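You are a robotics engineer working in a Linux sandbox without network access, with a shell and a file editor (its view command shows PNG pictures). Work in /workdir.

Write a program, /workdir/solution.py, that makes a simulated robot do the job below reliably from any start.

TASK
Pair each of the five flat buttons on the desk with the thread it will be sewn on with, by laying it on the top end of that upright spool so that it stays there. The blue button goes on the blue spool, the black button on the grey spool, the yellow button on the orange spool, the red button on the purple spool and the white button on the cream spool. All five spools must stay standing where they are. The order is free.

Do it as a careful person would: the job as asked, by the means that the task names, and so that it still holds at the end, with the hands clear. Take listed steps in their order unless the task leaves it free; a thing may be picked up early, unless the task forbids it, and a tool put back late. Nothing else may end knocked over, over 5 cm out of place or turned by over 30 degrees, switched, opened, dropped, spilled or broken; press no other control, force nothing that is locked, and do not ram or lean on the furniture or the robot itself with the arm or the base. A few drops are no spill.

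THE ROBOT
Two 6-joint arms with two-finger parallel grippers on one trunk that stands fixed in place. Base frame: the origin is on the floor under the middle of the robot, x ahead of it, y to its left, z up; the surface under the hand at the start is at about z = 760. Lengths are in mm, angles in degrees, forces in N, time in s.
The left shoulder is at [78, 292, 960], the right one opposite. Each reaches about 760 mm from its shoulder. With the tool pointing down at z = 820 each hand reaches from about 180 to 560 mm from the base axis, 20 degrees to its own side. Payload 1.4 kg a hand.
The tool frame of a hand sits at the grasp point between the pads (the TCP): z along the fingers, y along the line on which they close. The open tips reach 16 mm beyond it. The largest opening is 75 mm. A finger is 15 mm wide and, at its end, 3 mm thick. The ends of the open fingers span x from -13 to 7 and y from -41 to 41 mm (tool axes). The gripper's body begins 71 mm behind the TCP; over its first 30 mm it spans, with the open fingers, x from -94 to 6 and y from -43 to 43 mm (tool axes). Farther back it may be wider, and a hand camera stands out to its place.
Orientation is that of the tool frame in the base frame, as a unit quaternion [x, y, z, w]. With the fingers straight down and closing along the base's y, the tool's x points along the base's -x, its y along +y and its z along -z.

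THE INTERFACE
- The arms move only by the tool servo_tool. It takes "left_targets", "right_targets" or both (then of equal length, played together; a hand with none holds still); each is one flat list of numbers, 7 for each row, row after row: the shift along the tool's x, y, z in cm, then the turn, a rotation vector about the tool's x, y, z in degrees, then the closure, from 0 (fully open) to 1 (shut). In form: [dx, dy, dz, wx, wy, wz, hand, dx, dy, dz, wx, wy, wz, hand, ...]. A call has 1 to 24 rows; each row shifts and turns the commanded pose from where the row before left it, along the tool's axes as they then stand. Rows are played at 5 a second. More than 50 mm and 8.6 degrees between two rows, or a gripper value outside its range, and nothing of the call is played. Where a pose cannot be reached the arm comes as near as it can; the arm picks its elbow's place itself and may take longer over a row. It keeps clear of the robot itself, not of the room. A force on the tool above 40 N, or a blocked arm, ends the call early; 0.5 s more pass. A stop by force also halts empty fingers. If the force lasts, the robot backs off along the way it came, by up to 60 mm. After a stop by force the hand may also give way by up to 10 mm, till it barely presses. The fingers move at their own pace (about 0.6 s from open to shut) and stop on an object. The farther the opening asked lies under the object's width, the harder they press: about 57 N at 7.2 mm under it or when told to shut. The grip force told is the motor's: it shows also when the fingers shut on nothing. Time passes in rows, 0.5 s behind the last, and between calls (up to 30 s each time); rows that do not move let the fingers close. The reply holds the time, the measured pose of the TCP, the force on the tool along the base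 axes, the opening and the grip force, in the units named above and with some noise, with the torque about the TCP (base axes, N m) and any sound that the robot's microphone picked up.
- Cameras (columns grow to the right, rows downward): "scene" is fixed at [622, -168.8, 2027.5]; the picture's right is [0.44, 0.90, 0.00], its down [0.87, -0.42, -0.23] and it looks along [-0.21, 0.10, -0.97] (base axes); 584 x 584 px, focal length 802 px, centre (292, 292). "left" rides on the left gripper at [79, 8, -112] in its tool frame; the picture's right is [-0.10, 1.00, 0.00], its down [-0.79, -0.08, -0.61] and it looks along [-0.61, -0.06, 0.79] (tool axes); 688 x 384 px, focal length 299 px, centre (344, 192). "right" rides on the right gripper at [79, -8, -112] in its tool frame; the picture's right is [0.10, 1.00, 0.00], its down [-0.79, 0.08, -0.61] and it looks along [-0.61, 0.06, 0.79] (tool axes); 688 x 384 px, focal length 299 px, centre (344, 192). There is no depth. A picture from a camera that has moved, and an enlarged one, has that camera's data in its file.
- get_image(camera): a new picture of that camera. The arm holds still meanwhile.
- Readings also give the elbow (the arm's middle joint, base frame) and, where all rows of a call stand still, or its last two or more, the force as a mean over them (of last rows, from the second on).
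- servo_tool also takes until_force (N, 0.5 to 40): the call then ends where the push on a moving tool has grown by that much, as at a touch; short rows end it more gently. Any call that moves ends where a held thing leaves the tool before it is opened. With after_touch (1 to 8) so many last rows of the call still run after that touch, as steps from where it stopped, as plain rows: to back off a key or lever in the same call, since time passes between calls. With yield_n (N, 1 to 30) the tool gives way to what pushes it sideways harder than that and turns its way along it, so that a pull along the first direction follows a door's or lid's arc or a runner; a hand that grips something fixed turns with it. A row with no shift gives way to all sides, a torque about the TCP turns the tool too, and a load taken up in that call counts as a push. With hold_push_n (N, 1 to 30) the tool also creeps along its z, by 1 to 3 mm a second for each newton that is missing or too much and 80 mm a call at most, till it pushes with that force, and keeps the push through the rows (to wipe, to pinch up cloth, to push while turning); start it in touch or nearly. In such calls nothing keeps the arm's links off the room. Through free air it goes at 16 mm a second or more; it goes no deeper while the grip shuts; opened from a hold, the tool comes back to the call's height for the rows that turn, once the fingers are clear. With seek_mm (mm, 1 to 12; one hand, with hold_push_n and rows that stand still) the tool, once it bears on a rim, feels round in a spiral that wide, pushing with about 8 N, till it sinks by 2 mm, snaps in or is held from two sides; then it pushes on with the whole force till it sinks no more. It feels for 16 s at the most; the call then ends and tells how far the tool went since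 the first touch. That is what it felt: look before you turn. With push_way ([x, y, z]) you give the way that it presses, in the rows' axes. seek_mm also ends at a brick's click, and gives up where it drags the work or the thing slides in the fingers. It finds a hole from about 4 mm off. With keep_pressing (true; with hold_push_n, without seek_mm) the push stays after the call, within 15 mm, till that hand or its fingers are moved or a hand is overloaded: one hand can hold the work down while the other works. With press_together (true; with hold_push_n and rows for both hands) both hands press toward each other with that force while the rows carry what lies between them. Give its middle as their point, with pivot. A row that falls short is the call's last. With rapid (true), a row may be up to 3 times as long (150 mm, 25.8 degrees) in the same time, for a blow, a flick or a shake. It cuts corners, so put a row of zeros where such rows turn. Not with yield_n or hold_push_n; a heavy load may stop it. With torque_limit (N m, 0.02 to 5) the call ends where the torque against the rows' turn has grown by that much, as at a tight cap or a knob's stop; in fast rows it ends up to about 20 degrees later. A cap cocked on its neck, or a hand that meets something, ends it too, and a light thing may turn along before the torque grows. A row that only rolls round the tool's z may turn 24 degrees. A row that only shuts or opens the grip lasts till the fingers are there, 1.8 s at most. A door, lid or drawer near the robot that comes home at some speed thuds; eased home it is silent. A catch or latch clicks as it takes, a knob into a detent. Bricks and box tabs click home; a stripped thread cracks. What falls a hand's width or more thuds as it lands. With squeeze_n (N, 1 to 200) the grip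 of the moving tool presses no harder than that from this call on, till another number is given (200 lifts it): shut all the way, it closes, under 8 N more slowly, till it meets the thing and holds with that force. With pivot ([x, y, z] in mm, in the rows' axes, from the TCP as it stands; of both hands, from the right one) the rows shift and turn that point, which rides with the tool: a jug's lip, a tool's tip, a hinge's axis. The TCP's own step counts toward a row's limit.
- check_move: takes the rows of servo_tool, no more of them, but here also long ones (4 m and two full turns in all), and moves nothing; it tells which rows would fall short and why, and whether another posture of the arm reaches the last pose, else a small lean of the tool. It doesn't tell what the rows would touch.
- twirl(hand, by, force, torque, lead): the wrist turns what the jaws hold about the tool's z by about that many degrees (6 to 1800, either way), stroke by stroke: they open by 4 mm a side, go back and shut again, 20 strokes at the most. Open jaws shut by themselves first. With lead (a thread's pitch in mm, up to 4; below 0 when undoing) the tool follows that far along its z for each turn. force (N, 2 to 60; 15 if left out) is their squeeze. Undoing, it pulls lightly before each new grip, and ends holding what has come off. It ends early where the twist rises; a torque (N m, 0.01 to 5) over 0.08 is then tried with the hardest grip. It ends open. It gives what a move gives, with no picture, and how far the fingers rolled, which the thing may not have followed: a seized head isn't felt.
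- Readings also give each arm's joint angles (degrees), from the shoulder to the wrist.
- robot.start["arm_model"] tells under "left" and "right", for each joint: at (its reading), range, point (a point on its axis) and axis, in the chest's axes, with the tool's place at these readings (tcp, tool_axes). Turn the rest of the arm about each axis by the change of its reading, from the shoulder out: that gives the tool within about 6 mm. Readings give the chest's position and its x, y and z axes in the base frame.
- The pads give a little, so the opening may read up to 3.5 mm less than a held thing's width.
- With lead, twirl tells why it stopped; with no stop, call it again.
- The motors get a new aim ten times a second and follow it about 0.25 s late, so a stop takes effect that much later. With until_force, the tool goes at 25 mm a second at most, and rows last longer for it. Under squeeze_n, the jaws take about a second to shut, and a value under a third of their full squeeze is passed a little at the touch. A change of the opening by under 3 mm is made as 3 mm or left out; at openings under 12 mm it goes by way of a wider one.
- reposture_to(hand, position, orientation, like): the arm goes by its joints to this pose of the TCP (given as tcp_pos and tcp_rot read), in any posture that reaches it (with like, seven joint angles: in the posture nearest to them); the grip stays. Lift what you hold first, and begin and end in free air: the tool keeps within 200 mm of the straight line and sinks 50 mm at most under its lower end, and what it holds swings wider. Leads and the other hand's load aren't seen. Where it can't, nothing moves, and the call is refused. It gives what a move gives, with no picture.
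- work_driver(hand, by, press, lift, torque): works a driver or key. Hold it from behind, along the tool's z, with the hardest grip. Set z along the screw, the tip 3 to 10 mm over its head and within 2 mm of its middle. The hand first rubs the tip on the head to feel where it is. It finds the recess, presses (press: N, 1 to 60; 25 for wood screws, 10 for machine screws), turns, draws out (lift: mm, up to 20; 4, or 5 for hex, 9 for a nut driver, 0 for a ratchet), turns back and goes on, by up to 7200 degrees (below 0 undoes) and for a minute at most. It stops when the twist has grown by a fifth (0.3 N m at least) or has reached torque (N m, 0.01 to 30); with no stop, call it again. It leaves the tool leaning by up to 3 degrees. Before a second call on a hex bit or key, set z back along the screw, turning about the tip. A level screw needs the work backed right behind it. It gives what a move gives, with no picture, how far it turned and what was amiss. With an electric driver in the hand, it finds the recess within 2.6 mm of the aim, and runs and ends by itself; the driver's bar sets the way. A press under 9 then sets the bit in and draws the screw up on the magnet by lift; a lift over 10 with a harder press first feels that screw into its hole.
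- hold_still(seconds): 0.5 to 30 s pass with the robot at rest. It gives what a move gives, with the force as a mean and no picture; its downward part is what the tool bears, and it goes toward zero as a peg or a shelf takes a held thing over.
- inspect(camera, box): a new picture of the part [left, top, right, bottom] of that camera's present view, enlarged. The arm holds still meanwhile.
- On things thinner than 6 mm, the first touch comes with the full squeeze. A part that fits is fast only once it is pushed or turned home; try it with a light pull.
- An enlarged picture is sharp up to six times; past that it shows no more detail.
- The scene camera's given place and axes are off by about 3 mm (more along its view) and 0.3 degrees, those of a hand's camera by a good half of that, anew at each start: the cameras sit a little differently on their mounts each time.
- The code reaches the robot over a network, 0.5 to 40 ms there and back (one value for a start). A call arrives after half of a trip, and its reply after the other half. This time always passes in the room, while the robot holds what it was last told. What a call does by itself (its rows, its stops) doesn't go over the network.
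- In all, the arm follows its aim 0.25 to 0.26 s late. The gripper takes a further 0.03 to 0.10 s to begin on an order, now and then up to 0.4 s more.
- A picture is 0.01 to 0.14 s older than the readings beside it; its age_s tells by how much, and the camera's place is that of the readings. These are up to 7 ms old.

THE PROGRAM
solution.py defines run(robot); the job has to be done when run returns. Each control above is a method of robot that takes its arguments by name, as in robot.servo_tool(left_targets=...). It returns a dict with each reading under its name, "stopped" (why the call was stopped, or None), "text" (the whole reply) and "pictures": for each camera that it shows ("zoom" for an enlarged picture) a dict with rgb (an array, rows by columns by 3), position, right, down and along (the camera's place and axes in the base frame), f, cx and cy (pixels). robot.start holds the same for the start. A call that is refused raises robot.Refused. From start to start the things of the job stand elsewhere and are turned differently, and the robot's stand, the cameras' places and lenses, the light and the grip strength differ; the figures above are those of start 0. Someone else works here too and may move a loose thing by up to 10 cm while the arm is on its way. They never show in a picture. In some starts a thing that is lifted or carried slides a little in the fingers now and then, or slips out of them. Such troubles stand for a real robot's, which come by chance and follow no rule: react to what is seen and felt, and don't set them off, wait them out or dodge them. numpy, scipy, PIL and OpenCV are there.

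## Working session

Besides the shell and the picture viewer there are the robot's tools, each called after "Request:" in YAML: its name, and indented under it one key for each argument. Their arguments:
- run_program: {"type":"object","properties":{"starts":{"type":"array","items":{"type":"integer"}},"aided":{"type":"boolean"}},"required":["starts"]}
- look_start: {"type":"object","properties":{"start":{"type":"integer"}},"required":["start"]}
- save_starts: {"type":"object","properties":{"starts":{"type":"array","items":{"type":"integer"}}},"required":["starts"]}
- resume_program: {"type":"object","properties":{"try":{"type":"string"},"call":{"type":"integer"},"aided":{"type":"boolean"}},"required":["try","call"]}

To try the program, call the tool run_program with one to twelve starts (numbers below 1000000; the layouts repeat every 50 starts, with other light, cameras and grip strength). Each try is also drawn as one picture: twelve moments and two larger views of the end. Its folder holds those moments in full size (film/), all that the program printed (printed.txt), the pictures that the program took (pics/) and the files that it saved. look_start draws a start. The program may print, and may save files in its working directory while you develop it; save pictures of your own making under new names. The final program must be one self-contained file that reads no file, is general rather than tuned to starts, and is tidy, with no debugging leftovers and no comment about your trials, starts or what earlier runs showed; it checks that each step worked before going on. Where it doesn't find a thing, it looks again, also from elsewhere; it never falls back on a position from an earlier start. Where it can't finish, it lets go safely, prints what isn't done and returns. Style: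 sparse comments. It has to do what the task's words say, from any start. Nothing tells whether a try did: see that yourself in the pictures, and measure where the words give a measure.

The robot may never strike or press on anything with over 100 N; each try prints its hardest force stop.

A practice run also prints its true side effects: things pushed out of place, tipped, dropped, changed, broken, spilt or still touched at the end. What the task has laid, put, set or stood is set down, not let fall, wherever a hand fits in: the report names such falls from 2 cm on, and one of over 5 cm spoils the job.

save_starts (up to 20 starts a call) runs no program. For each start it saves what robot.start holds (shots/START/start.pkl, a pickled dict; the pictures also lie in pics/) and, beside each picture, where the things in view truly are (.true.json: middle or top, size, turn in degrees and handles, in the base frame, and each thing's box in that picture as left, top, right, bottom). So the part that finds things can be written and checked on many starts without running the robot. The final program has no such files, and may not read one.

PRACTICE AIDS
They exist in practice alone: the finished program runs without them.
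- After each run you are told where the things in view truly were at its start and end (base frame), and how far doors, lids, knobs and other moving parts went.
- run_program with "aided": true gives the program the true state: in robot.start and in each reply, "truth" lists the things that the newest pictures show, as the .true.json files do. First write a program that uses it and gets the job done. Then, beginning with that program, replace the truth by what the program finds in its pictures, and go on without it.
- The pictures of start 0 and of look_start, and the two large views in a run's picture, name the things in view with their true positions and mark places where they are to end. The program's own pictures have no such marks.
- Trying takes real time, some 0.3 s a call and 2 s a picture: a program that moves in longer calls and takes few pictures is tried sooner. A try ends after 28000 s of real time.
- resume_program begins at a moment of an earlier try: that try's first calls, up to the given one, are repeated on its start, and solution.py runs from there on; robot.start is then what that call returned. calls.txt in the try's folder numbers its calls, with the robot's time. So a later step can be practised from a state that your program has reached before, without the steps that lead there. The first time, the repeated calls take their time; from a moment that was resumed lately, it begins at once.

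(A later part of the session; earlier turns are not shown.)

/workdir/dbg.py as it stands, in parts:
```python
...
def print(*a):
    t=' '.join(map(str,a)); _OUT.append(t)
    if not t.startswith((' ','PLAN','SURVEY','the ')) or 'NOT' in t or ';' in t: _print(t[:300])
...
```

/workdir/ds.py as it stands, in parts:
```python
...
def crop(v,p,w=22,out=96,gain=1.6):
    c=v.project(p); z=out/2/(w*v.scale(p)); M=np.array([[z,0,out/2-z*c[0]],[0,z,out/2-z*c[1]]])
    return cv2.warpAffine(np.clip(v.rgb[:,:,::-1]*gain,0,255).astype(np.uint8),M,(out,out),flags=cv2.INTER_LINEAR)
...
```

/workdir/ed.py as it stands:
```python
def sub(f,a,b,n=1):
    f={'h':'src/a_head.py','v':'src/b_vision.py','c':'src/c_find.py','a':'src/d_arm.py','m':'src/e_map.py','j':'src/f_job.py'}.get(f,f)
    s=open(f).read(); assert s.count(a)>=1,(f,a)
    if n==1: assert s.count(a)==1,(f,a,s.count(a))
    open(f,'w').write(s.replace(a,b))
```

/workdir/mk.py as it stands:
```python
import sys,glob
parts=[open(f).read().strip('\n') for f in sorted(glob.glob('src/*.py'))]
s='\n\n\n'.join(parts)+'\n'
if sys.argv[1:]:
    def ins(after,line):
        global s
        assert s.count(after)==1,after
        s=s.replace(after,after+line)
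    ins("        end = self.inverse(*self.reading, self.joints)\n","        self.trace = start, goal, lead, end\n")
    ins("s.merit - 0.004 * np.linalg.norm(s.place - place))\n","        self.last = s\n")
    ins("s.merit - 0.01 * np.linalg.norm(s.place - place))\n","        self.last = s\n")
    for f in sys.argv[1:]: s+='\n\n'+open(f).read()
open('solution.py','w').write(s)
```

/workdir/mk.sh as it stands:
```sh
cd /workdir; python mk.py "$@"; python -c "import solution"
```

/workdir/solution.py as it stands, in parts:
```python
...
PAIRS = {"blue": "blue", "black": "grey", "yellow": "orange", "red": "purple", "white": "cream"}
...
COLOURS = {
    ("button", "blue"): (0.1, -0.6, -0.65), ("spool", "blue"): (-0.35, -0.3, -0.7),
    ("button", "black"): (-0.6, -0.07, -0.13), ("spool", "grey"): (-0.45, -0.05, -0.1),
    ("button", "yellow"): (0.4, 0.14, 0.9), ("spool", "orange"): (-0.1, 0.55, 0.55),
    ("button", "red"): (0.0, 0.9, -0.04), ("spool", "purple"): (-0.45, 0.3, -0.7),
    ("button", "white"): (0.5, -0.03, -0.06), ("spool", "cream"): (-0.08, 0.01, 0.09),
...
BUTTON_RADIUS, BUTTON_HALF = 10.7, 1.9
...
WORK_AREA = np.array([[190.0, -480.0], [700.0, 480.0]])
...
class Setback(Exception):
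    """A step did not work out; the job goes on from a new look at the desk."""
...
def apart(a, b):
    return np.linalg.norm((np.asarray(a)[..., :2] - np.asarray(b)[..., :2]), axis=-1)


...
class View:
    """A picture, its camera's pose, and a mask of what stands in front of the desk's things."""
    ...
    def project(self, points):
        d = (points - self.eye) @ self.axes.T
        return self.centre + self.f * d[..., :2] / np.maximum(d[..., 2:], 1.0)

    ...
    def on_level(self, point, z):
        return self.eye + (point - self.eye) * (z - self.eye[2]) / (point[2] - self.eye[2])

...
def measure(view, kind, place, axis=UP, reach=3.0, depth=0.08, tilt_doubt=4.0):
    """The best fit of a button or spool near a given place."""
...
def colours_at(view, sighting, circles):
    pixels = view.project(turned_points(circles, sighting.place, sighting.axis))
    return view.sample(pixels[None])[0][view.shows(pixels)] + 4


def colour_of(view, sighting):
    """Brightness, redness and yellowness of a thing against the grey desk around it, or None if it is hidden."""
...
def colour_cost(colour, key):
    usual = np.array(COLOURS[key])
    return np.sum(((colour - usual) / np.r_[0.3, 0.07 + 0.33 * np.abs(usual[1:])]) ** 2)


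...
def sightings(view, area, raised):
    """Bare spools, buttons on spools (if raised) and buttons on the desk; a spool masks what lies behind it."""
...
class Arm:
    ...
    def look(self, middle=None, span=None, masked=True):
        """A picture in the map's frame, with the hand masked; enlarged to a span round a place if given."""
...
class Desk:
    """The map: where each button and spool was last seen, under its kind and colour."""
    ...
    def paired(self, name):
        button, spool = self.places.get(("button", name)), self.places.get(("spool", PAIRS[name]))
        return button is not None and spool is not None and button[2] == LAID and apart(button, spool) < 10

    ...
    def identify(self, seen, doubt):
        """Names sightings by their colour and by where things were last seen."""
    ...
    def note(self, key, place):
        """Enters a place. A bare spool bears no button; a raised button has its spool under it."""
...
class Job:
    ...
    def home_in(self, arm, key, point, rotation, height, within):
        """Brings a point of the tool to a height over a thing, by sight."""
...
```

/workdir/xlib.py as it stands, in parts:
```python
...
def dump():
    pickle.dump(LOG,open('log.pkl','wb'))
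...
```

View /workdir/v47b.png

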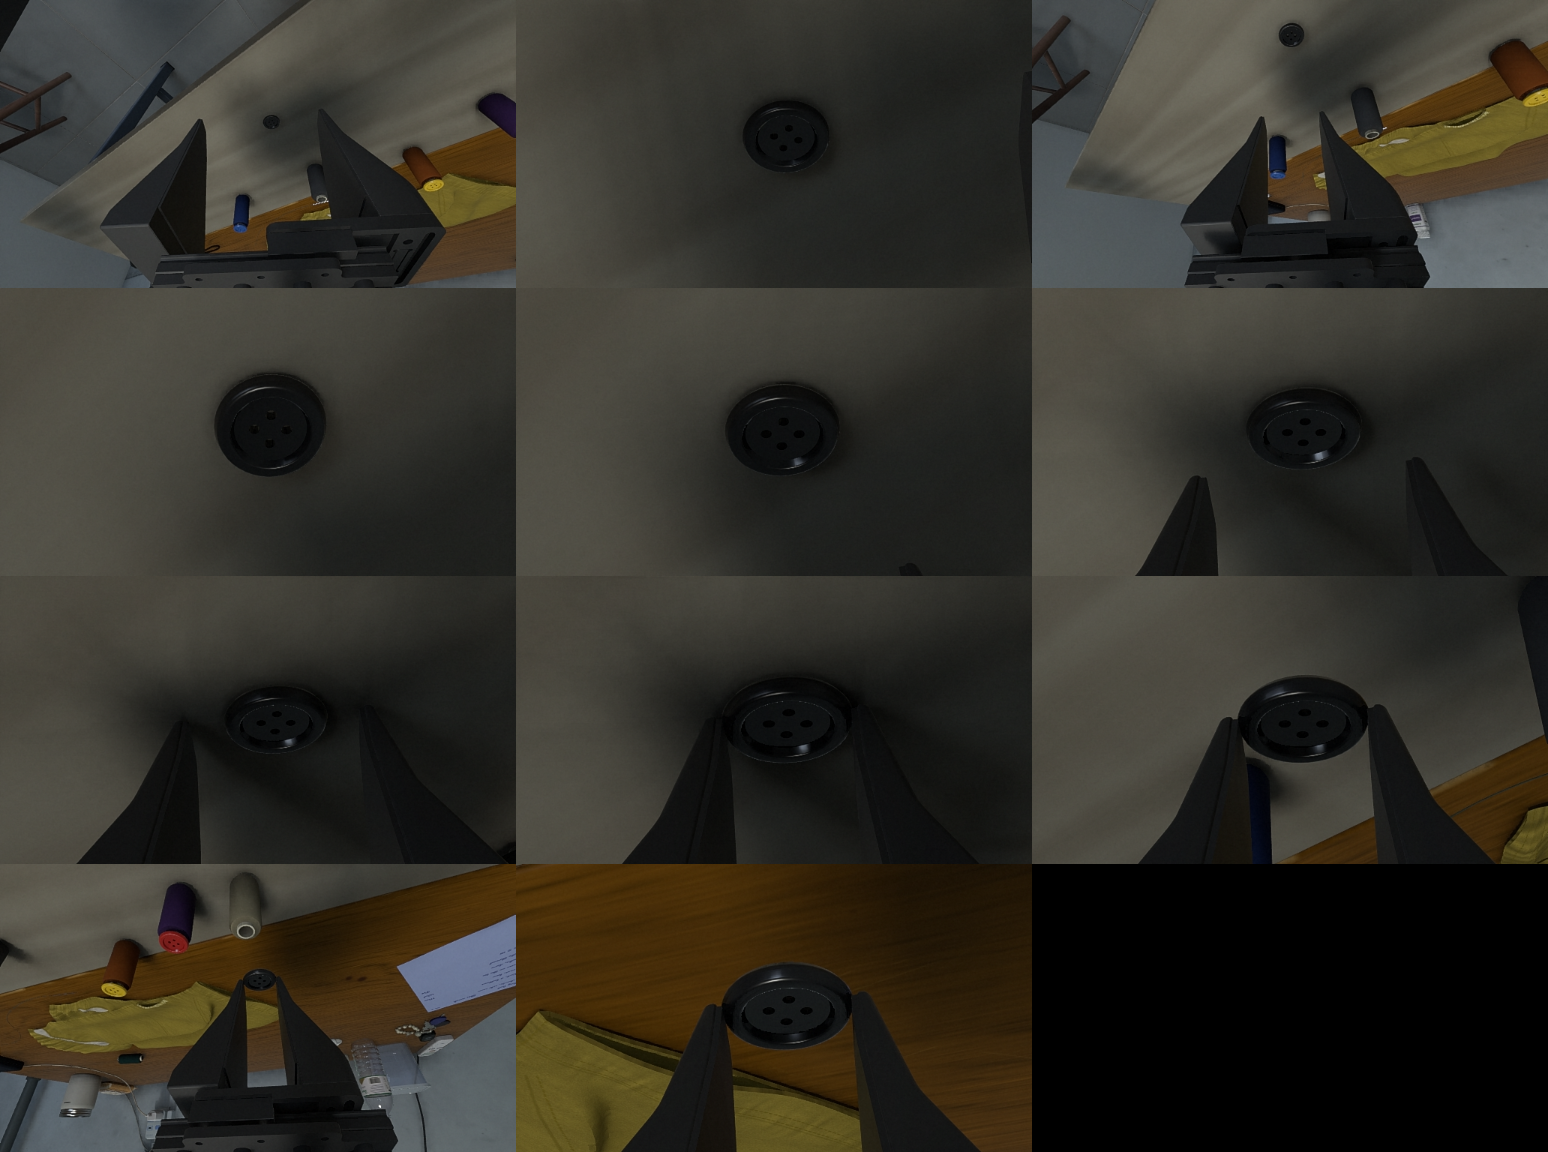

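```bash
cd /workdir && cat > t30.py <<'E'
import cv2,numpy as np,glob,json,os,pickle,sys
from multiprocessing import Pool
from solution import *
def load(f):
    d=json.load(open(f[:-4]+'.json')); d['rgb']=cv2.imread(f)[:,:,::-1]; return View(d)
RINGS=[(3.0,0.8),(6,1.3),(7,1.3),(8,1.3),(8.7,1.3),(9.4,1.3),(9.8,1.3),(10.1,1.0),(10.4,0.4)]
def one(d):
    fs=sorted(glob.glob(d+'/pics/*_zoom.png')); seen=[]
    for f in fs[:14]:
        v=load(f)
        if v.eye[2]<1500: break
        for s in sightings(v,WORK_AREA,False):
            if s.kind=='button':
                s.rings=[colours_at(v,s,[c]) for c in RINGS]; s.around=colours_at(v, s, [(r, -BUTTON_HALF) for r in (17, 22, 28)])
                c=v.project(s.place); s.crop=cv2.getRectSubPix(v.rgb.astype(np.uint8),(50,50),tuple(map(float,c)))
            s.place=np.r_[v.on_level(s.place,s.level)[:2],s.level]; seen.append(s)
    seen.sort(key=lambda s: (s.kind == "button", -s.merit))
    seen = [s for i, s in enumerate(seen) if all(apart(s.place, other.place) > 15 for other in seen[:i])]
    return d,Desk(None).identify(seen,6),seen
if __name__=='__main__':
    ds=[d for d in sorted(glob.glob('runs/*_start*')) if int(d[5:8])>=9]
    with Pool(os.cpu_count()) as p: R=p.map(one,ds)
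    pickle.dump(R,open('scenecol.pkl','wb')); print(len(R))
E
nproc; time OMP_NUM_THREADS=1 python t30.py; grep -h " ok .* button .*col" runs/01[3-9]*/log.txt runs/020*/log.txt | wc -l; grep -h -A14 "^PLAN" runs/018_start22/log.txt | head -60 | cut -c1-170
```

```text
2
77
2707
PLAN blue right 6 11 real 17
  travel right to [ 262.6 -232.4  869.9] miss[-1.6  0.6  0.1] t=16.4
  #1 CALIB right True [1.5 1.6 0.5]
   #2 ok  blue spool [ 389.3 -246.9  815.7] lean[ 1.3 -0.1] sup[ 95 100  97  75] vis[100 100 100 100] m0.55 col[-26 -38 -68] mv[ 0.1 -0.1]
   #2 ok  grey spool [ 408.3 -168.3  815.8] lean[1.5 0.5] sup[95 95 97 81] vis[100 100 100 100] m0.57 col[-26  -6 -10] mv[-0.1 -0.1]
   #2 ok  yellow button [309.5 -43.6 748.9] lean[1.7 0.2] sup[96] vis[100] m0.63 col[ 45  16 125] mv[0.1 0.5]
   #2 ok  blue button [ 276.6 -227.4  761.5] lean[0.9 0.1] sup[100] vis[100] m0.59 col[ 15 -57 -68] mv[ 0.  -0.2]
   #2 dshift[-3.9 -6.   1.5] dtw[1.  0.3 2.2] shift[-3.9 -6.   1.5] sd[1.8 1.4 1.6 0.4 0.7 0.4]
PLAN blue right 6 11 real 23
  travel right to [ 272.5 -230.7  861.9] miss[-0.6  1.8  0.9] t=19.6
  step to [ 272.5 -230.7  841.9] miss[-0.3  1.1  0. ] rot[ 0.1 -0.  -0. ] F[-0.7, -0.4, 1.1]
   #3 ok  blue button [ 273.  -230.8  760.8] lean[-0.1  0.8] sup[100] vis[100] m0.60 col[ 13 -90 -76] mv[-0.1 -0.7]
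   #3 ok  yellow button [302.2 -39.1 748.1] lean[ 3. -2.] sup[93] vis[100] m0.63 col[ 41  15 125] mv[0.6 0.2]
   #3 ok  black button [ 328.3 -133.1  760.5] lean[0.5 0.6] sup[100] vis[100] m0.68 col[-80 -11 -17] mv[-0.4  0.5]
   #3 dshift[-0.3 -0.7 -0.1] dtw[ 0.2 -0.1  0.3] shift[-4.1 -6.7  1.3] sd[1.4 1.2 1.6 0.4 0.7 0.4]
  step to [ 272.4 -231.3  829.9] miss[-1.3 -0.2 -1. ] rot[-0.2  0.5  0.1] F[0.4, -0.3, 1.3]
   #4 ok  blue button [ 272.  -231.1  762.7] lean[0.4 0. ] sup[100] vis[100] m0.54 col[  16 -102  -81] mv[-0.   0.1]
   #4 dshift[ 0.1 -0.4 -0.3] dtw[ 0.1 -0.   0. ] shift[-4.  -7.1  1. ] sd[1.2 1.1 1.3 0.4 0.7 0.4]
   target in tool [ 6.5  0.5 81.8] tip z 67.2
  HOME blue h=68 None miss[-1.2 -0.6 -1.6]
  step to [ 272.4 -231.3  796.9] miss[0.  0.5 0.6] rot[ 0.2 -0.2  0. ] F[-0.8, 0.0, 2.0]
   #5 ok  blue button [ 271.8 -231.   761.9] lean[0.2 0.2] sup[100] vis[100] m0.50 col[ 17 -98 -85] mv[-0.2  0. ]
   #5 dshift[ 0.4 -0.3  0.1] dtw[0.  0.1 0. ] shift[-3.6 -7.3  1.1] sd[1.1 1.  1.1 0.5 0.7 0.5]
--
PLAN black right 12 27 real 74
  travel right to [ 280.1 -150.9  869.9] miss[-3.8 -2.2  1.3] t=63.2
    seen ----- button [443.3 -19.4 785.6] lean[-1.   0.2] sup[70] vis[100] m0.41 col[-23  57  62]
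   #19 ok  grey spool [ 402.5 -165.   819.1] lean[-0.4  0.6] sup[100 100  95  87] vis[ 91 100  71  75] m0.46 col[-30  -5 -10] mv[-0.1 -0.2]
   #19 ok  blue button [ 386.3 -245.2  818.8] lean[0.  1.3] sup[100] vis[100] m0.67 col[ 19 -53 -65] mv[ 0.3 -0.3]
   #19 ok  yellow button [296.6 -47.7 758.7] lean[0.2 0.7] sup[100] vis[100] m0.68 col[ 47  16 129] mv[ 0. -0.]
   #19 ok  black button [ 330.  -130.   760.7] lean[-0.3  0.7] sup[100] vis[100] m0.62 col[-79 -11 -16] mv[-0.2  0.6]
   #19 dshift[-0.9 -3.3 -0.4] dtw[-0.2  0.3  0.1] shift[ -3.  -10.1   0.6] sd[2.  2.  1.5 0.6 0.9 0.6]
PLAN black right 12 27 real 79
  travel right to [ 327.2 -134.1  861.9] miss[-4.3 -1.1  1. ] t=66.5
  step to [ 327.2 -134.1  841.9] miss[-1.2 -0.2  1.1] rot[ 0.2  0.  -0.1] F[-0.5, 0.3, 2.5]
   #20 ok  grey spool [ 402.1 -170.5  817.9] lean[-0.1 -0.2] sup[100 100  97  78] vis[100 100 100 100] m0.58 col[-30  -6 -11] mv[-0.1 -0.1]
   #20 ok  blue button [ 383.8 -250.3  819.9] lean[0.6 0.5] sup[100] vis[100] m0.66 col[ 12 -52 -65] mv[ 0.1 -0.2]
   #20 ok  black button [ 328.2 -135.7  761.2] lean[-0.   1.1] sup[100] vis[100] m0.65 col[-93 -11 -17] mv[-0.   0.1]
   #20 ok  yellow button [294.5 -54.3 760.1] lean[0.  0.5] sup[93] vis[100] m0.63 col[ 45  16 132] mv[0.  0.1]
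   #20 dshift[-0.7  2.  -0.1] dtw[0.  0.  0.1] shift[-3.7 -8.1  0.5] sd[1.1 1.  0.8 0.4 0.6 0.4]
  step to [ 327.2 -133.9  829.9] miss[-1.6  0.3 -0.3] rot[ 0.1 -0.   0. ] F[-0.6, 1.0, 2.8]
   #21 ok  black button [ 326.6 -133.9  762.5] lean[ 0.  -1.1] sup[100] vis[100] m0.54 col[-97 -13 -19] mv[-0.1  0. ]
   #21 dshift[ 0.1 -0.2 -0. ] dtw[ 0.  -0.1  0. ] shift[-3.6 -8.3  0.5] sd[1.1 1.1 0.8 0.4 0.6 0.5]
   target in tool [14.7 -0.6 82.3] tip z 68.4
  HOME black h=68 None miss[-1.8 -0.2 -0.4]
  step to [ 327.1 -133.9  796.9] miss[0.4 1.3 0.7] rot[ 0.1 -0.1  0. ] F[-0.7, 0.6, 1.9]
   #22 ok  black button [ 326.9 -133.8  762.3] lean[ 0. -1.] sup[100] vis[100] m0.53 col[-87 -12 -18] mv[0.  0.1]
--
PLAN yellow right 12 28 real 139
  travel right to [284.2 -58.4 869.9] miss[-0.3 -1.7  0.4] t=118.9
   #40 ok  orange spool [460.9  -5.4 822.3] lean[-1.2  1.7] sup[100  75  85  78] vis[100 100 100 100] m0.53 col[-8 50 51] mv[-0.1 -0.1]
   #40 ok  black button [ 405.8 -166.9  816.2] lean[-2.  -1.2] sup[78] vis[100] m0.46 col[-65 -10 -17] mv[ 0.2 -0.1]
   #40 ok  yellow button [295.4 -48.1 758. ] lean[-0.3  0.3] sup[95] vis[100] m0.63 col[ 48  16 146] mv[-0.   0.1]
   #40 ok  red button [322.8 153.3 759.8] lean[-1.6  1.4] sup[100] vis[100] m0.60 col[ 19 125  -9] mv[-0.   0.2]
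   #40 OUT white button [228.5  39.5 746.7] lean[1.8 0.1] sup[71] vis[100] m0.40 col[-1  0  0] mv[0. 0.]
   #40 dshift[-0.3 -2.4 -0.4] dtw[-0.8  0.2 -0.6] shift[-4.  -9.3  0.6] sd[1.4 1.5 1.5 0.4 0.6 0.4]
PLAN yellow right 12 28 real 144
  travel right to [293.  -53.6 861.9] miss[-1.6 -0.7 -1.9] t=122.0
  step to [293.  -53.6 841.9] miss[-0.2 -1.   0.6] rot[0.1 0.  0.1] F[-0.3, -0.2, 1.4]
   #41 ok  black button [ 400.2 -170.4  820.6] lean[ 0.5 -0.4] sup[89] vis[100] m0.54 col[-63 -11 -15] mv[-0.  -0.1]
real	4m5.092s
user	7m52.703s
sys	0m5.687s
```

```bash
cd /workdir && cat > t31.py <<'E'
import re,glob,numpy as np,collections
from solution import *
np.set_printoptions(suppress=True,precision=2,linewidth=200)
D=collections.defaultdict(list); picks=[]
for f in sorted(glob.glob('runs/*/log.txt')):
    if int(f[5:8])<10: continue
    L=open(f).read().split('\n'); cur=None; cols=[]
    for i,l in enumerate(L):
        if l.startswith('PLAN'): cur=l.split()[1]; cols=[]
        m=re.match(r'\s+#(\d+) ok  (\w+) button \[(.*?)\].*col\[(.*?)\]',l)
        if m and m[2]==cur and i+2<len(L) and 'target in tool' in L[i+2]:
            c=np.array(m[4].split(),float)/100; z=float(L[i+2].split()[-1]); pz=float(m[3].split()[2])
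            h='laid' if pz>800 else 68 if z>50 else 35 if z>22 else 10 if z>4 else 0
            D[cur,h].append((c,f,m[1])); 
            if pz<800: cols.append(c)
        if l.startswith('  gap 0') and cur and cols: picks.append((cur,np.array(cols),f))
for k in sorted(D,key=str):
    a=np.array([x[0] for x in D[k]]); 
    best=[min(PAIRS,key=lambda n:colour_cost(c,('button',n))) for c in a]
    bad=[(b,D[k][i]) for i,b in enumerate(best) if b!=k[0]]
    print(k,len(a),'min',a.min(0),'med',np.median(a,0),'max',a.max(0),'wrong',len(bad),[(b,x[0],x[1][5:16],x[2]) for b,x in bad[:3]])
W=collections.defaultdict(list)
for n,c,f in picks:
    m=np.median(c,0); cs={o:colour_cost(m,('button',o)) for o in PAIRS}; own=cs.pop(n)
    W[n].append((min(cs.values())-own,own,m))
for n in W:
    w=sorted(W[n],key=lambda x:x[0]); print(n,len(w),'margin',[(round(x[0],1),x[2]) for x in w[:3]],'maxown',max(x[1] for x in w))
E
python t31.py
cat > t32.py <<'E'
import pickle,numpy as np,cv2
from solution import *
np.set_printoptions(suppress=True,precision=2,linewidth=200)
R=pickle.load(open('scenecol.pkl','rb'))
import collections
D=collections.defaultdict(list)
for d,named,seen in R:
    if len(named)<10: print(d,set(COLOURS)-set(named))
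    if d.endswith('start47'): named['button','black'],named['button','white']=named['button','white'],named['button','black']
    for k,s in named.items(): D[k].append((s,d))
for k in D:
    a=np.array([s.colour for s,d in D[k]]); print(k,len(a),a.min(0),np.median(a,0),a.max(0))
print('grey-cream', sorted((round(n['spool','cream'].colour[0]-n['spool','grey'].colour[0],2),round(n['spool','cream'].colour[2]-n['spool','grey'].colour[2],2)) for d,n,s in R if ('spool','cream') in n and ('spool','grey') in n)[:5])
rows=[]
for name in PAIRS:
    L=sorted(D['button',name],key=lambda x:-x[0].colour[0] if name!='yellow' else x[0].colour[2]); U=[];ds=set()
    for s,d in L:
        if d.split('_')[1] not in ds: ds.add(d.split('_')[1]); U.append((s,d))
    U=U[:9]+U[-3:]
    rows.append(np.hstack([cv2.resize(s.crop[:,:,::-1],(150,150),interpolation=cv2.INTER_CUBIC) for s,d in U]))
    if name in('black','white'):
        for s,d in U:
            g=np.median(s.around.mean(1)); print(name,d[5:],s.colour,np.array([np.log(np.median(r.mean(1))/g) for r in s.rings]))
cv2.imwrite('v47c.png',np.vstack(rows))
E
python t32.py
```

```text
('black', 'laid') 71 min [-1.33 -0.13 -0.18] med [-0.8  -0.09 -0.16] max [-0.51 -0.05 -0.1 ] wrong 0 []
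('black', 0) 77 min [-1.98 -0.14 -0.2 ] med [-0.93 -0.09 -0.16] max [-0.57 -0.04 -0.11] wrong 0 []
('black', 10) 135 min [-2.05 -0.15 -0.2 ] med [-0.87 -0.1  -0.16] max [-0.55 -0.05 -0.11] wrong 0 []
('black', 35) 90 min [-1.95 -0.16 -0.2 ] med [-0.89 -0.1  -0.17] max [-0.64 -0.04 -0.11] wrong 0 []
('black', 68) 89 min [-1.89 -0.15 -0.21] med [-0.98 -0.1  -0.16] max [-0.68 -0.03 -0.1 ] wrong 0 []
('blue', 'laid') 65 min [-1.02 -1.04 -0.9 ] med [ 0.28 -0.66 -0.7 ] max [ 0.89 -0.37 -0.54] wrong 0 []
('blue', 0) 69 min [-0.17 -1.01 -0.9 ] med [ 0.16 -0.62 -0.7 ] max [ 0.29 -0.33 -0.49] wrong 0 []
('blue', 10) 102 min [-0.19 -1.03 -0.87] med [ 0.18 -0.62 -0.69] max [ 0.29 -0.38 -0.55] wrong 0 []
('blue', 35) 72 min [-0.04 -1.05 -0.85] med [ 0.24 -0.67 -0.7 ] max [0.33 0.02 0.02] wrong 1 [('white', array([0.26, 0.02, 0.02]), '020_start54', '96')]
('blue', 68) 95 min [ 0.08 -1.07 -0.83] med [ 0.21 -0.67 -0.71] max [ 0.32 -0.5  -0.64] wrong 0 []
('red', 'laid') 54 min [ 0.06  1.01 -0.11] med [ 0.33  1.29 -0.06] max [0.67 1.76 0.15] wrong 0 []
('red', 0) 60 min [-0.46  0.59 -0.19] med [ 0.08  1.19 -0.11] max [0.28 1.89 0.11] wrong 0 []
('red', 10) 82 min [-0.25  0.74 -0.18] med [ 0.11  1.23 -0.1 ] max [0.26 1.86 0.15] wrong 0 []
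('red', 35) 55 min [-0.07  1.01 -0.19] med [ 0.19  1.32 -0.08] max [0.28 1.8  0.14] wrong 0 []
('red', 68) 60 min [ 0.08  1.13 -0.11] med [ 0.21  1.39 -0.05] max [0.34 1.82 0.13] wrong 0 []
('white', 'laid') 65 min [-0.7  -0.09 -0.21] med [ 0.65 -0.04 -0.09] max [ 0.82 -0.03 -0.06] wrong 1 [('black', array([-0.7 , -0.07, -0.06]), '010_start0/', '119')]
('white', 0) 57 min [-0.09 -0.08 -0.11] med [ 0.46 -0.04 -0.08] max [ 0.7  -0.01 -0.04] wrong 1 [('black', array([-0.09, -0.04, -0.08]), '010_start1/', '73')]
('white', 10) 87 min [ 0.09 -0.07 -0.11] med [ 0.51 -0.04 -0.08] max [ 0.71 -0.02 -0.04] wrong 0 []
('white', 35) 58 min [ 0.05 -0.07 -0.1 ] med [ 0.59 -0.04 -0.08] max [ 0.67 -0.02 -0.04] wrong 0 []
('white', 68) 58 min [ 0.42 -0.05 -0.08] med [ 0.6  -0.04 -0.07] max [ 0.67 -0.02 -0.05] wrong 0 []
('yellow', 'laid') 55 min [-0.5  -0.12  0.04] med [0.69 0.15 1.25] max [0.94 0.22 1.71] wrong 2 [('white', array([ 0.4 , -0.05,  0.16]), '010_start1/', '200'), ('black', array([-0.13,  0.05,  0.04]), '010_start1/', '201')]
('yellow', 0) 65 min [-0.08  0.07  0.37] med [0.42 0.15 1.05] max [0.62 0.18 1.63] wrong 0 []
('yellow', 10) 101 min [0.02 0.1  0.55] med [0.44 0.15 1.09] max [0.56 0.18 1.67] wrong 0 []
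('yellow', 35) 70 min [0.29 0.13 0.85] med [0.51 0.15 1.23] max [0.59 0.17 1.61] wrong 0 []
('yellow', 68) 91 min [0.4  0.14 0.94] med [0.52 0.16 1.32] max [0.56 0.17 1.64] wrong 0 []
blue 61 margin [(np.float64(32.8), array([ 0.11, -0.4 , -0.57])), (np.float64(41.7), array([ 0.01, -0.46, -0.64])), (np.float64(44.7), array([ 0.2 , -0.48, -0.61]))] maxown 2.829429582151094
black 63 margin [(np.float64(12.2), array([-0.58, -0.08, -0.14])), (np.float64(12.6), array([-0.67, -0.11, -0.16])), (np.float64(13.5), array([-0.67, -0.08, -0.14]))] maxown 21.546267317119966
yellow 53 margin [(np.float64(29.6), array([0.24, 0.12, 0.71])), (np.float64(34.3), array([0.42, 0.16, 0.78])), (np.float64(35.3), array([0.35, 0.12, 0.84]))] maxown 4.01579904559202
white 53 margin [(np.float64(5.4), array([ 0.16, -0.04, -0.07])), (np.float64(5.5), array([ 0.17, -0.06, -0.08])), (np.float64(6.2), array([ 0.2 , -0.05, -0.08]))] maxown 1.349016536134076
red 54 margin [(np.float64(28.6), array([ 0.09,  0.82, -0.17])), (np.float64(36.2), array([ 0.17,  1.  , -0.16])), (np.float64(36.4), array([-0.01,  0.97, -0.14]))] maxown 11.038800798221848
runs/016_start22 {('button', 'white'), ('spool', 'cream'), ('button', 'red'), ('spool', 'orange'), ('spool', 'grey'), ('button', 'blue'), ('spool', 'purple'), ('button', 'black'), ('button', 'yellow'), ('spool', 'blue')}
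runs/017_start22 {('button', 'white'), ('spool', 'cream'), ('button', 'red'), ('spool', 'orange'), ('spool', 'grey'), ('button', 'blue'), ('spool', 'purple'), ('button', 'black'), ('button', 'yellow'), ('spool', 'blue')}
('spool', 'blue') 75 [-0.49 -0.46 -0.79] [-0.38 -0.4  -0.73] [-0.25 -0.3  -0.69]
('spool', 'orange') 75 [-0.27  0.56  0.58] [-0.18  0.59  0.68] [-0.04  0.62  0.8 ]
('spool', 'purple') 75 [-0.56  0.31 -0.87] [-0.48  0.35 -0.79] [-0.37  0.4  -0.7 ]
('spool', 'grey') 75 [-0.59 -0.07 -0.12] [-0.5  -0.05 -0.1 ] [-0.39 -0.04 -0.08]
('spool', 'cream') 75 [-0.22 -0.    0.08] [-0.13  0.01  0.1 ] [-0.01  0.02  0.11]
('button', 'yellow') 75 [0.37 0.07 0.16] [0.44 0.15 0.93] [0.62 0.16 1.64]
('button', 'white') 75 [-0.36 -0.04 -0.08] [ 0.52 -0.03 -0.06] [ 0.6   0.01 -0.02]
('button', 'blue') 75 [-0.09 -0.79 -0.76] [ 0.15 -0.55 -0.68] [ 0.22 -0.2  -0.43]
('button', 'red') 75 [ 0.05 -0.03 -0.1 ] [ 0.15  0.9  -0.04] [0.44 1.45 0.06]
('button', 'black') 75 [-1.26 -0.08 -0.14] [-0.81 -0.05 -0.1 ] [ 0.45  0.01 -0.  ]
grey-cream [(np.float32(0.27), np.float32(0.19)), (np.float32(0.27), np.float32(0.2)), (np.float32(0.31), np.float32(0.22)), (np.float32(0.32), np.float32(0.19)), (np.float32(0.32), np.float32(0.2))]
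black 022_start47 [ 0.45 -0.02 -0.07] [0.78 0.83 0.81 0.3  0.43 0.7  0.77 0.77 0.63]
black 013_start7 [ 0.24 -0.05 -0.09] [0.54 0.58 0.56 0.19 0.06 0.44 0.5  0.49 0.37]
black 011_start1 [-0.05 -0.05 -0.12] [ 0.35  0.49  0.42  0.04 -0.28  0.3   0.45  0.5   0.41]
black 021_start37 [-0.08 -0.03 -0.08] [ 0.52  0.57  0.56  0.12 -0.36  0.19  0.44  0.5   0.39]
black 015_start66 [-0.09 -0.03 -0.02] [ 0.49  0.54  0.53  0.07 -0.37  0.22  0.38  0.47  0.34]
black 021_start32 [-0.09  0.01 -0.02] [ 0.4   0.42  0.39 -0.43  0.05  0.27  0.3   0.32  0.28]
black 022_start45 [-0.1  -0.02 -0.07] [ 0.32  0.36  0.39 -0.02 -0.47  0.33  0.53  0.51  0.34]
black 020_start73 [-0.13 -0.06 -0.11] [ 0.13  0.17  0.15 -0.26 -0.43  0.13  0.37  0.37  0.22]
black 021_start31 [-0.25 -0.03 -0.08] [ 0.13  0.17  0.13 -0.3  -0.42  0.1   0.16  0.21  0.15]
black 013_start17 [-1.22 -0.04 -0.11] [-1.14 -1.26 -1.38 -1.17 -1.12 -1.08 -0.81 -0.74 -0.84]
black 013_start15 [-1.26 -0.04 -0.12] [-1.35 -1.29 -1.42 -1.2  -1.17 -1.13 -0.9  -0.8  -0.8 ]
black 018_start67 [-1.26 -0.05 -0.1 ] [-1.27 -1.24 -1.39 -1.1  -1.24 -1.16 -0.92 -0.74 -0.98]
white 022_start43 [ 0.6  -0.04 -0.07] [0.61 0.59 0.6  0.61 0.67 0.65 0.64 0.66 0.6 ]
white 020_start73 [ 0.57 -0.03 -0.07] [0.55 0.56 0.56 0.58 0.59 0.59 0.6  0.6  0.54]
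white 018_start67 [ 0.57 -0.04 -0.07] [0.51 0.56 0.5  0.51 0.65 0.64 0.67 0.61 0.45]
white 019_start60 [ 0.57 -0.04 -0.07] [0.61 0.58 0.57 0.62 0.67 0.72 0.68 0.67 0.66]
white 021_start36 [ 0.57 -0.04 -0.07] [0.57 0.56 0.55 0.57 0.58 0.58 0.58 0.59 0.56]
white 019_start72 [ 0.57 -0.03 -0.07] [0.6  0.59 0.55 0.6  0.65 0.64 0.62 0.61 0.58]
white 013_start11 [ 0.56 -0.04 -0.06] [0.52 0.57 0.54 0.49 0.63 0.7  0.7  0.67 0.58]
white 022_start42 [ 0.56 -0.04 -0.06] [0.55 0.58 0.52 0.52 0.62 0.69 0.67 0.65 0.57]
white 012_start27 [ 0.55 -0.04 -0.07] [0.51 0.56 0.47 0.49 0.64 0.64 0.69 0.64 0.55]
white 020_start59 [ 0.4  -0.02 -0.05] [0.38 0.42 0.4  0.43 0.51 0.58 0.59 0.57 0.48]
white 009_start0 [ 0.34 -0.02 -0.06] [0.43 0.45 0.41 0.49 0.55 0.61 0.56 0.53 0.46]
white 022_start47 [-0.36  0.01 -0.02] [-0.22 -0.13 -0.39 -0.17 -0.03  0.1   0.13 -0.03 -0.05]
```

View /workdir/v47c.png

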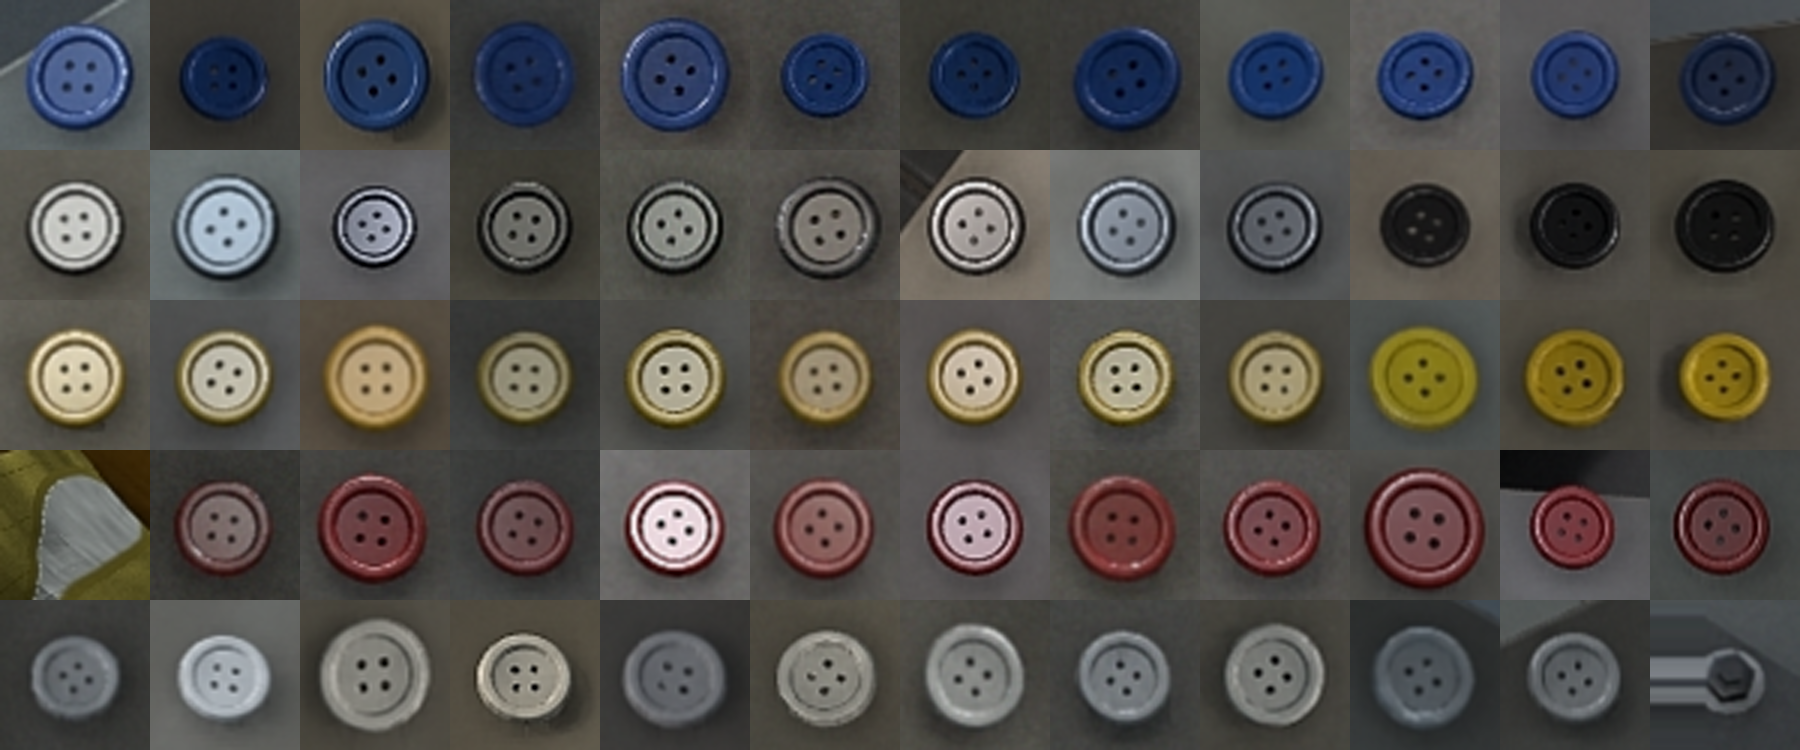

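```bash
cd /workdir && python - <<'E'
import pickle,numpy as np
from solution import *
np.set_printoptions(suppress=True,precision=2,linewidth=200)
R=pickle.load(open('scenecol.pkl','rb'))
M=[];F=[]
for d,named,seen in R:
    if not seen: continue
    r=named['button','red']
    odd=d.endswith('start47') or r.colour[1]<0.1
    for s in seen:
        k=[k for k in named if named[k] is s]
        if odd: print(d,k,s.kind,s.place.round(),s.colour,round(s.merit,2),s.support)
        elif s.kind=='button': (M if k else F).append((round(s.merit,2),round(s.support[0],2),d[5:],s.place.round(),s.colour))
print(sorted(M,key=lambda x:x[0])[:8]); print(len(F))
for f in sorted(F,key=lambda x:-x[0])[:25]: print(f)
E
```

```text
runs/022_start47 [('spool', 'orange')] spool [547.   7. 818.] [-0.21  0.58  0.71] 0.66 [1.   1.   0.99 0.56]
runs/022_start47 [('spool', 'blue')] spool [ 498. -257.  818.] [-0.49 -0.38 -0.71] 0.64 [1.   1.   1.   0.75]
runs/022_start47 [('spool', 'grey')] spool [ 499. -118.  818.] [-0.58 -0.04 -0.08] 0.64 [1.   1.   0.91 0.69]
runs/022_start47 [('spool', 'purple')] spool [510.  98. 818.] [-0.5   0.34 -0.75] 0.64 [1.   1.   0.95 0.72]
runs/022_start47 [('spool', 'cream')] spool [519. 153. 818.] [-0.12  0.01  0.11] 0.56 [0.75 1.   0.97 0.91]
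runs/022_start47 [('button', 'white')] button [ 389. -123.  762.] [ 0.45 -0.02 -0.07] 0.89 [1.]
runs/022_start47 [('button', 'yellow')] button [465. -88. 762.] [0.52 0.07 0.16] 0.84 [1.]
runs/022_start47 [] button [478. 268. 762.] [ 0.5  -0.03 -0.06] 0.77 [1.]
runs/022_start47 [('button', 'red')] button [398.  87. 762.] [ 0.15  0.65 -0.05] 0.72 [0.98]
runs/022_start47 [('button', 'blue')] button [ 391. -270.  762.] [ 0.14 -0.24 -0.49] 0.68 [0.94]
runs/022_start47 [] button [ 198. -143.  762.] [ 0.15 -0.01  0.01] 0.3 [0.66]
runs/022_start47 [('button', 'black')] button [204.  92. 762.] [-0.36  0.01 -0.02] 0.26 [0.68]
runs/022_start49 [('spool', 'purple')] spool [504.  78. 818.] [-0.55  0.37 -0.82] 0.62 [1.   1.   1.   0.62]
runs/022_start49 [('spool', 'orange')] spool [551. -69. 818.] [-0.24  0.6   0.73] 0.62 [1.   1.   1.   0.81]
runs/022_start49 [('spool', 'blue')] spool [ 454. -278.  818.] [-0.37 -0.45 -0.77] 0.59 [0.83 1.   1.   0.78]
runs/022_start49 [('spool', 'cream')] spool [512. 145. 818.] [-0.2   0.02  0.11] 0.57 [1.   1.   0.94 0.97]
runs/022_start49 [('spool', 'grey')] spool [ 478. -187.  818.] [-0.57 -0.06 -0.1 ] 0.56 [0.79 1.   0.9  0.88]
runs/022_start49 [] spool [379.  44. 818.] [ 0.17  0.39 -0.02] 0.22 [1.   0.62 0.57 1.  ]
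runs/022_start49 [('button', 'yellow')] button [ 426. -103.  762.] [0.44 0.15 1.01] 0.73 [0.98]
runs/022_start49 [('button', 'white')] button [320. 221. 762.] [ 0.43 -0.02 -0.05] 0.71 [1.]
runs/022_start49 [('button', 'black')] button [ 420. -179.  762.] [-1.03 -0.06 -0.09] 0.65 [1.]
runs/022_start49 [('button', 'blue')] button [ 431. -319.  762.] [ 0.17 -0.79 -0.75] 0.63 [0.97]
runs/022_start49 [('button', 'red')] button [ 673. -308.  762.] [ 0.44 -0.03  0.06] 0.43 [0.69]
[(np.float64(0.53), np.float64(0.98), '022_start43', array([282., 140., 762.]), array([ 0.13,  1.21, -0.04], dtype=float32)), (np.float64(0.54), np.float64(0.97), '022_start43', array([ 355., -196.,  762.]), array([-0.83, -0.06, -0.11], dtype=float32)), (np.float64(0.55), np.float64(0.97), '022_start41', array([ 314., -301.,  762.]), array([-0.09, -0.31, -0.5 ], dtype=float32)), (np.float64(0.56), np.float64(0.95), '021_start36', array([ 395., -334.,  762.]), array([ 0.17, -0.63, -0.71], dtype=float32)), (np.float64(0.57), np.float64(0.97), '019_start59', array([ 316., -286.,  762.]), array([ 0.15, -0.6 , -0.69], dtype=float32)), (np.float64(0.57), np.float64(0.98), '020_start59', array([ 316., -286.,  762.]), array([ 0.15, -0.6 , -0.68], dtype=float32)), (np.float64(0.57), np.float64(0.97), '021_start36', array([ 311., -158.,  762.]), array([-0.86, -0.05, -0.12], dtype=float32)), (np.float64(0.57), np.float64(1.0), '022_start43', array([ 351., -273.,  762.]), array([ 0.21, -0.49, -0.65], dtype=float32))]
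40
(np.float64(0.47), np.float64(0.75), '012_start27', array([ 675., -306.,  762.]), array([0.42, 0.03, 0.1 ], dtype=float32))
(np.float64(0.47), np.float64(0.72), '013_start27', array([ 675., -306.,  762.]), array([0.42, 0.03, 0.1 ], dtype=float32))
(np.float64(0.45), np.float64(0.73), '018_start67', array([ 670., -360.,  762.]), array([0.37, 0.03, 0.09], dtype=float32))
(np.float64(0.45), np.float64(0.7), '021_start37', array([ 670., -258.,  762.]), array([0.46, 0.05, 0.21], dtype=float32))
(np.float64(0.44), np.float64(0.78), '019_start60', array([ 624., -147.,  762.]), array([0.42, 0.18, 0.98], dtype=float32))
(np.float64(0.44), np.float64(0.75), '021_start34', array([ 670., -308.,  762.]), array([0.32, 0.02, 0.11], dtype=float32))
(np.float64(0.43), np.float64(0.66), '013_start9', array([212., -92., 762.]), array([-0.34, -0.01, -0.04], dtype=float32))
(np.float64(0.43), np.float64(0.7), '015_start56', array([ 676., -307.,  762.]), array([0.47, 0.1 , 0.22], dtype=float32))
(np.float64(0.43), np.float64(0.66), '019_start62', array([193., 121., 762.]), array([-0.26,  0.01, -0.  ], dtype=float32))
(np.float64(0.43), np.float64(0.67), '021_start37', array([ 289., -122.,  762.]), array([-0.26,  0.01, -0.02], dtype=float32))
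(np.float64(0.42), np.float64(0.83), '015_start21', array([ 696., -341.,  762.]), array([0.12, 0.13, 0.89], dtype=float32))
(np.float64(0.41), np.float64(0.72), '012_start19', array([257., -21., 762.]), array([-0.06, -0.  , -0.01], dtype=float32))
(np.float64(0.41), np.float64(0.81), '012_start3', array([ 669., -205.,  762.]), array([0.39, 0.12, 0.85], dtype=float32))
(np.float64(0.41), np.float64(0.69), '021_start35', array([ 216., -180.,  762.]), array([-0.37, -0.  , -0.02], dtype=float32))
(np.float64(0.4), np.float64(0.7), '013_start9', array([218., 140., 762.]), array([-0.18, -0.  , -0.02], dtype=float32))
(np.float64(0.4), np.float64(0.67), '019_start59', array([ 662., -306.,  762.]), array([ 0.54, -0.07, -0.03], dtype=float32))
(np.float64(0.4), np.float64(0.67), '020_start59', array([ 662., -306.,  762.]), array([ 0.52, -0.07, -0.04], dtype=float32))
(np.float64(0.39), np.float64(0.67), '009_start0', array([ 296., -189.,  762.]), array([-0.17, -0.  , -0.01], dtype=float32))
(np.float64(0.39), np.float64(0.66), '015_start22', array([ 616., -261.,  762.]), array([ 0.4 , -0.03,  0.01], dtype=float32))
(np.float64(0.38), np.float64(0.83), '018_start68', array([ 628., -301.,  762.]), array([ 0.53, -0.02, -0.02], dtype=float32))
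(np.float64(0.38), np.float64(0.78), '018_start68', array([ 658., -334.,  762.]), array([0.21, 0.08, 0.79], dtype=float32))
(np.float64(0.37), np.float64(0.67), '012_start23', array([184., 152., 762.]), array([-0.27,  0.01, -0.01], dtype=float32))
(np.float64(0.37), np.float64(0.66), '015_start54', array([ 666., -252.,  762.]), array([0.28, 0.01, 0.12], dtype=float32))
(np.float64(0.37), np.float64(0.66), '020_start54', array([ 666., -252.,  762.]), array([0.28, 0.01, 0.12], dtype=float32))
(np.float64(0.37), np.float64(0.66), '022_start45', array([ 669., -303.,  762.]), array([0.38, 0.06, 0.08], dtype=float32))
```

```bash
cd /workdir && python - <<'E'
from ed import sub
sub('c','    return np.array([max(r, g, b), r - g, g - b])','    return np.array([max(r, g, b, -1), r - g, g - b])')
sub('m','row[len(keys):] = 16 + 20 * s.merit','row[len(keys):] = 8 + 40 * s.merit')
sub('m','seen.sort(key=lambda s: (s.kind == "button", -s.merit))','seen.sort(key=lambda s: s.merit + 0.3 * (s.kind == "spool"), reverse=True)')
sub('m','''    def register(self, arm, seen, sure):''','''    def rename(self, key, other):
        self.note(other, self.places.pop(key))
        self.lost.add(key)

    def register(self, arm, seen, sure):''')
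sub('j','''    def view_from(self, arm, place, wanted=None):''','''    def check_colour(self, arm, key):
        """Glare can mislead the scene camera, so the hand has the last word on a button's colour."""
        view = arm.look(self.desk.places[key], 64)
        colour = colour_of(view, measure(view, "button", self.desk.places[key]))
        if colour is None:
            raise Setback(f"the {key[1]} button is hidden")
        loose = [("button", name) for name in PAIRS if not self.desk.paired(name)]
        likeliest = min(loose + [key], key=lambda other: colour_cost(colour, other))
        if likeliest != key:
            self.desk.rename(key, likeliest)
            raise Setback(f"what seemed to be the {key[1]} button is the {likeliest[1]} one")

    def view_from(self, arm, place, wanted=None):''')
sub('j','''        self.home_in(arm, key, grip, rotation, 68, 3)
''','''        self.home_in(arm, key, grip, rotation, 68, 3)
        self.check_colour(arm, key)
''')
E
cat inj.py; cat > t33.py <<'E'
import pickle,numpy as np
from solution import *
R=pickle.load(open('scenecol.pkl','rb'))
for d,named,seen in R:
    for s in seen: s.colour[0]=max(s.colour[0],-1)
    n=Desk(None).identify(seen,6)
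    ch={k:(named[k].place.round(),n[k].place.round() if k in n else None) for k in named if n.get(k) is not named[k]}
    if ch: print(d,ch)
E
sh mk.sh && python t33.py
```

```text
# ---- fault injection
INJ={}
_lower=Job.lower_onto
def lower_onto(self,arm,key):
    name=arm.grip[0][1]; n=INJ[name]=INJ.get(name,0)+1
    rg=np.random.default_rng(int(abs(self.desk.places[key][0])*100))
    if name=='blue' and n==1:
        tip=arm.to_map(TIP); f=rg.uniform(0.2,0.8)
        arm.travel(TIP,at_height(tip+f*(self.desk.places[key]-tip),TRAVEL_HEIGHT),arm.rotation)
        arm.set_gap(30); arm.gap=0; print('INJ drop at',arm.to_map(TIP))
    if name=='black' and n<=5:
        if n==1: _lower(self,arm,key)
        raise Setback('INJ refuse')
    if name=='yellow' and n==1:
        a=rg.uniform(1.5,4.8); self.desk.places[key]=self.desk.places[key]+rg.uniform(30,100)*np.array([np.cos(a),np.sin(a),0]); print('INJ spool map moved to',self.desk.places[key])
    _lower(self,arm,key)
Job.lower_onto=lower_onto
_survey=Desk.survey
def survey(self):
    _survey(self)
    k=('button','red')
    if not INJ.get('red'):
        self.places.pop(k,None); self.lost.add(k)
Desk.survey=survey
_plan=Job.plan
def plan(self,name,arms):
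    r=_plan(self,name,arms)
    if name=='white' and not INJ.get('short'):
        INJ['short']=1; arm=r[0]
        arm.travel(TIP,np.array([270,arm.outward*420,870]),attitude(0,30))
        arm.travel(TIP,np.array([270,arm.outward*420,780]),attitude(0,30))
    if name in('white','red'):
        for tilt in((0,6) if name=='white' else (6,)):
            c,h=self.best_heading(r[0],('button',name),at_height(self.desk.places['button',name],DESK),tilt)
            if c<30 and self.best_heading(r[0],('spool',PAIRS[name]),self.desk.places['spool',PAIRS[name]],tilt)[0]<12:
                print('PLAN',name,r[0].side,tilt,round(h)); return r[0],tilt,h
    return r
Job.plan=plan
runs/022_start47 {('button', 'white'): (array([ 389., -123.,  762.]), array([478., 268., 762.])), ('button', 'black'): (array([204.,  92., 762.]), array([ 389., -123.,  762.]))}
```

```bash
cd /workdir && cat > inj2.py <<'E'


# ---- fault injection: glare in the scene camera
_colour_of=colour_of
def colour_of(view,s):
    c=_colour_of(view,s)
    if c is not None and view.eye[2]>1500 and s.kind=='button' and s.merit>0.5 and s.support[0]>0.9:
        if abs(c[1])<0.2 and abs(c[2])<0.25 and c[0]<0.3: return np.array([0.62,-0.03,-0.06])
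        if c[2]>0.3 and c[1]<0.3: return np.array([0.5,-0.04,-0.08])
    return c
E
sh mk.sh dbg.py inj2.py && grep -c "" solution.py
```

```text
1290
```

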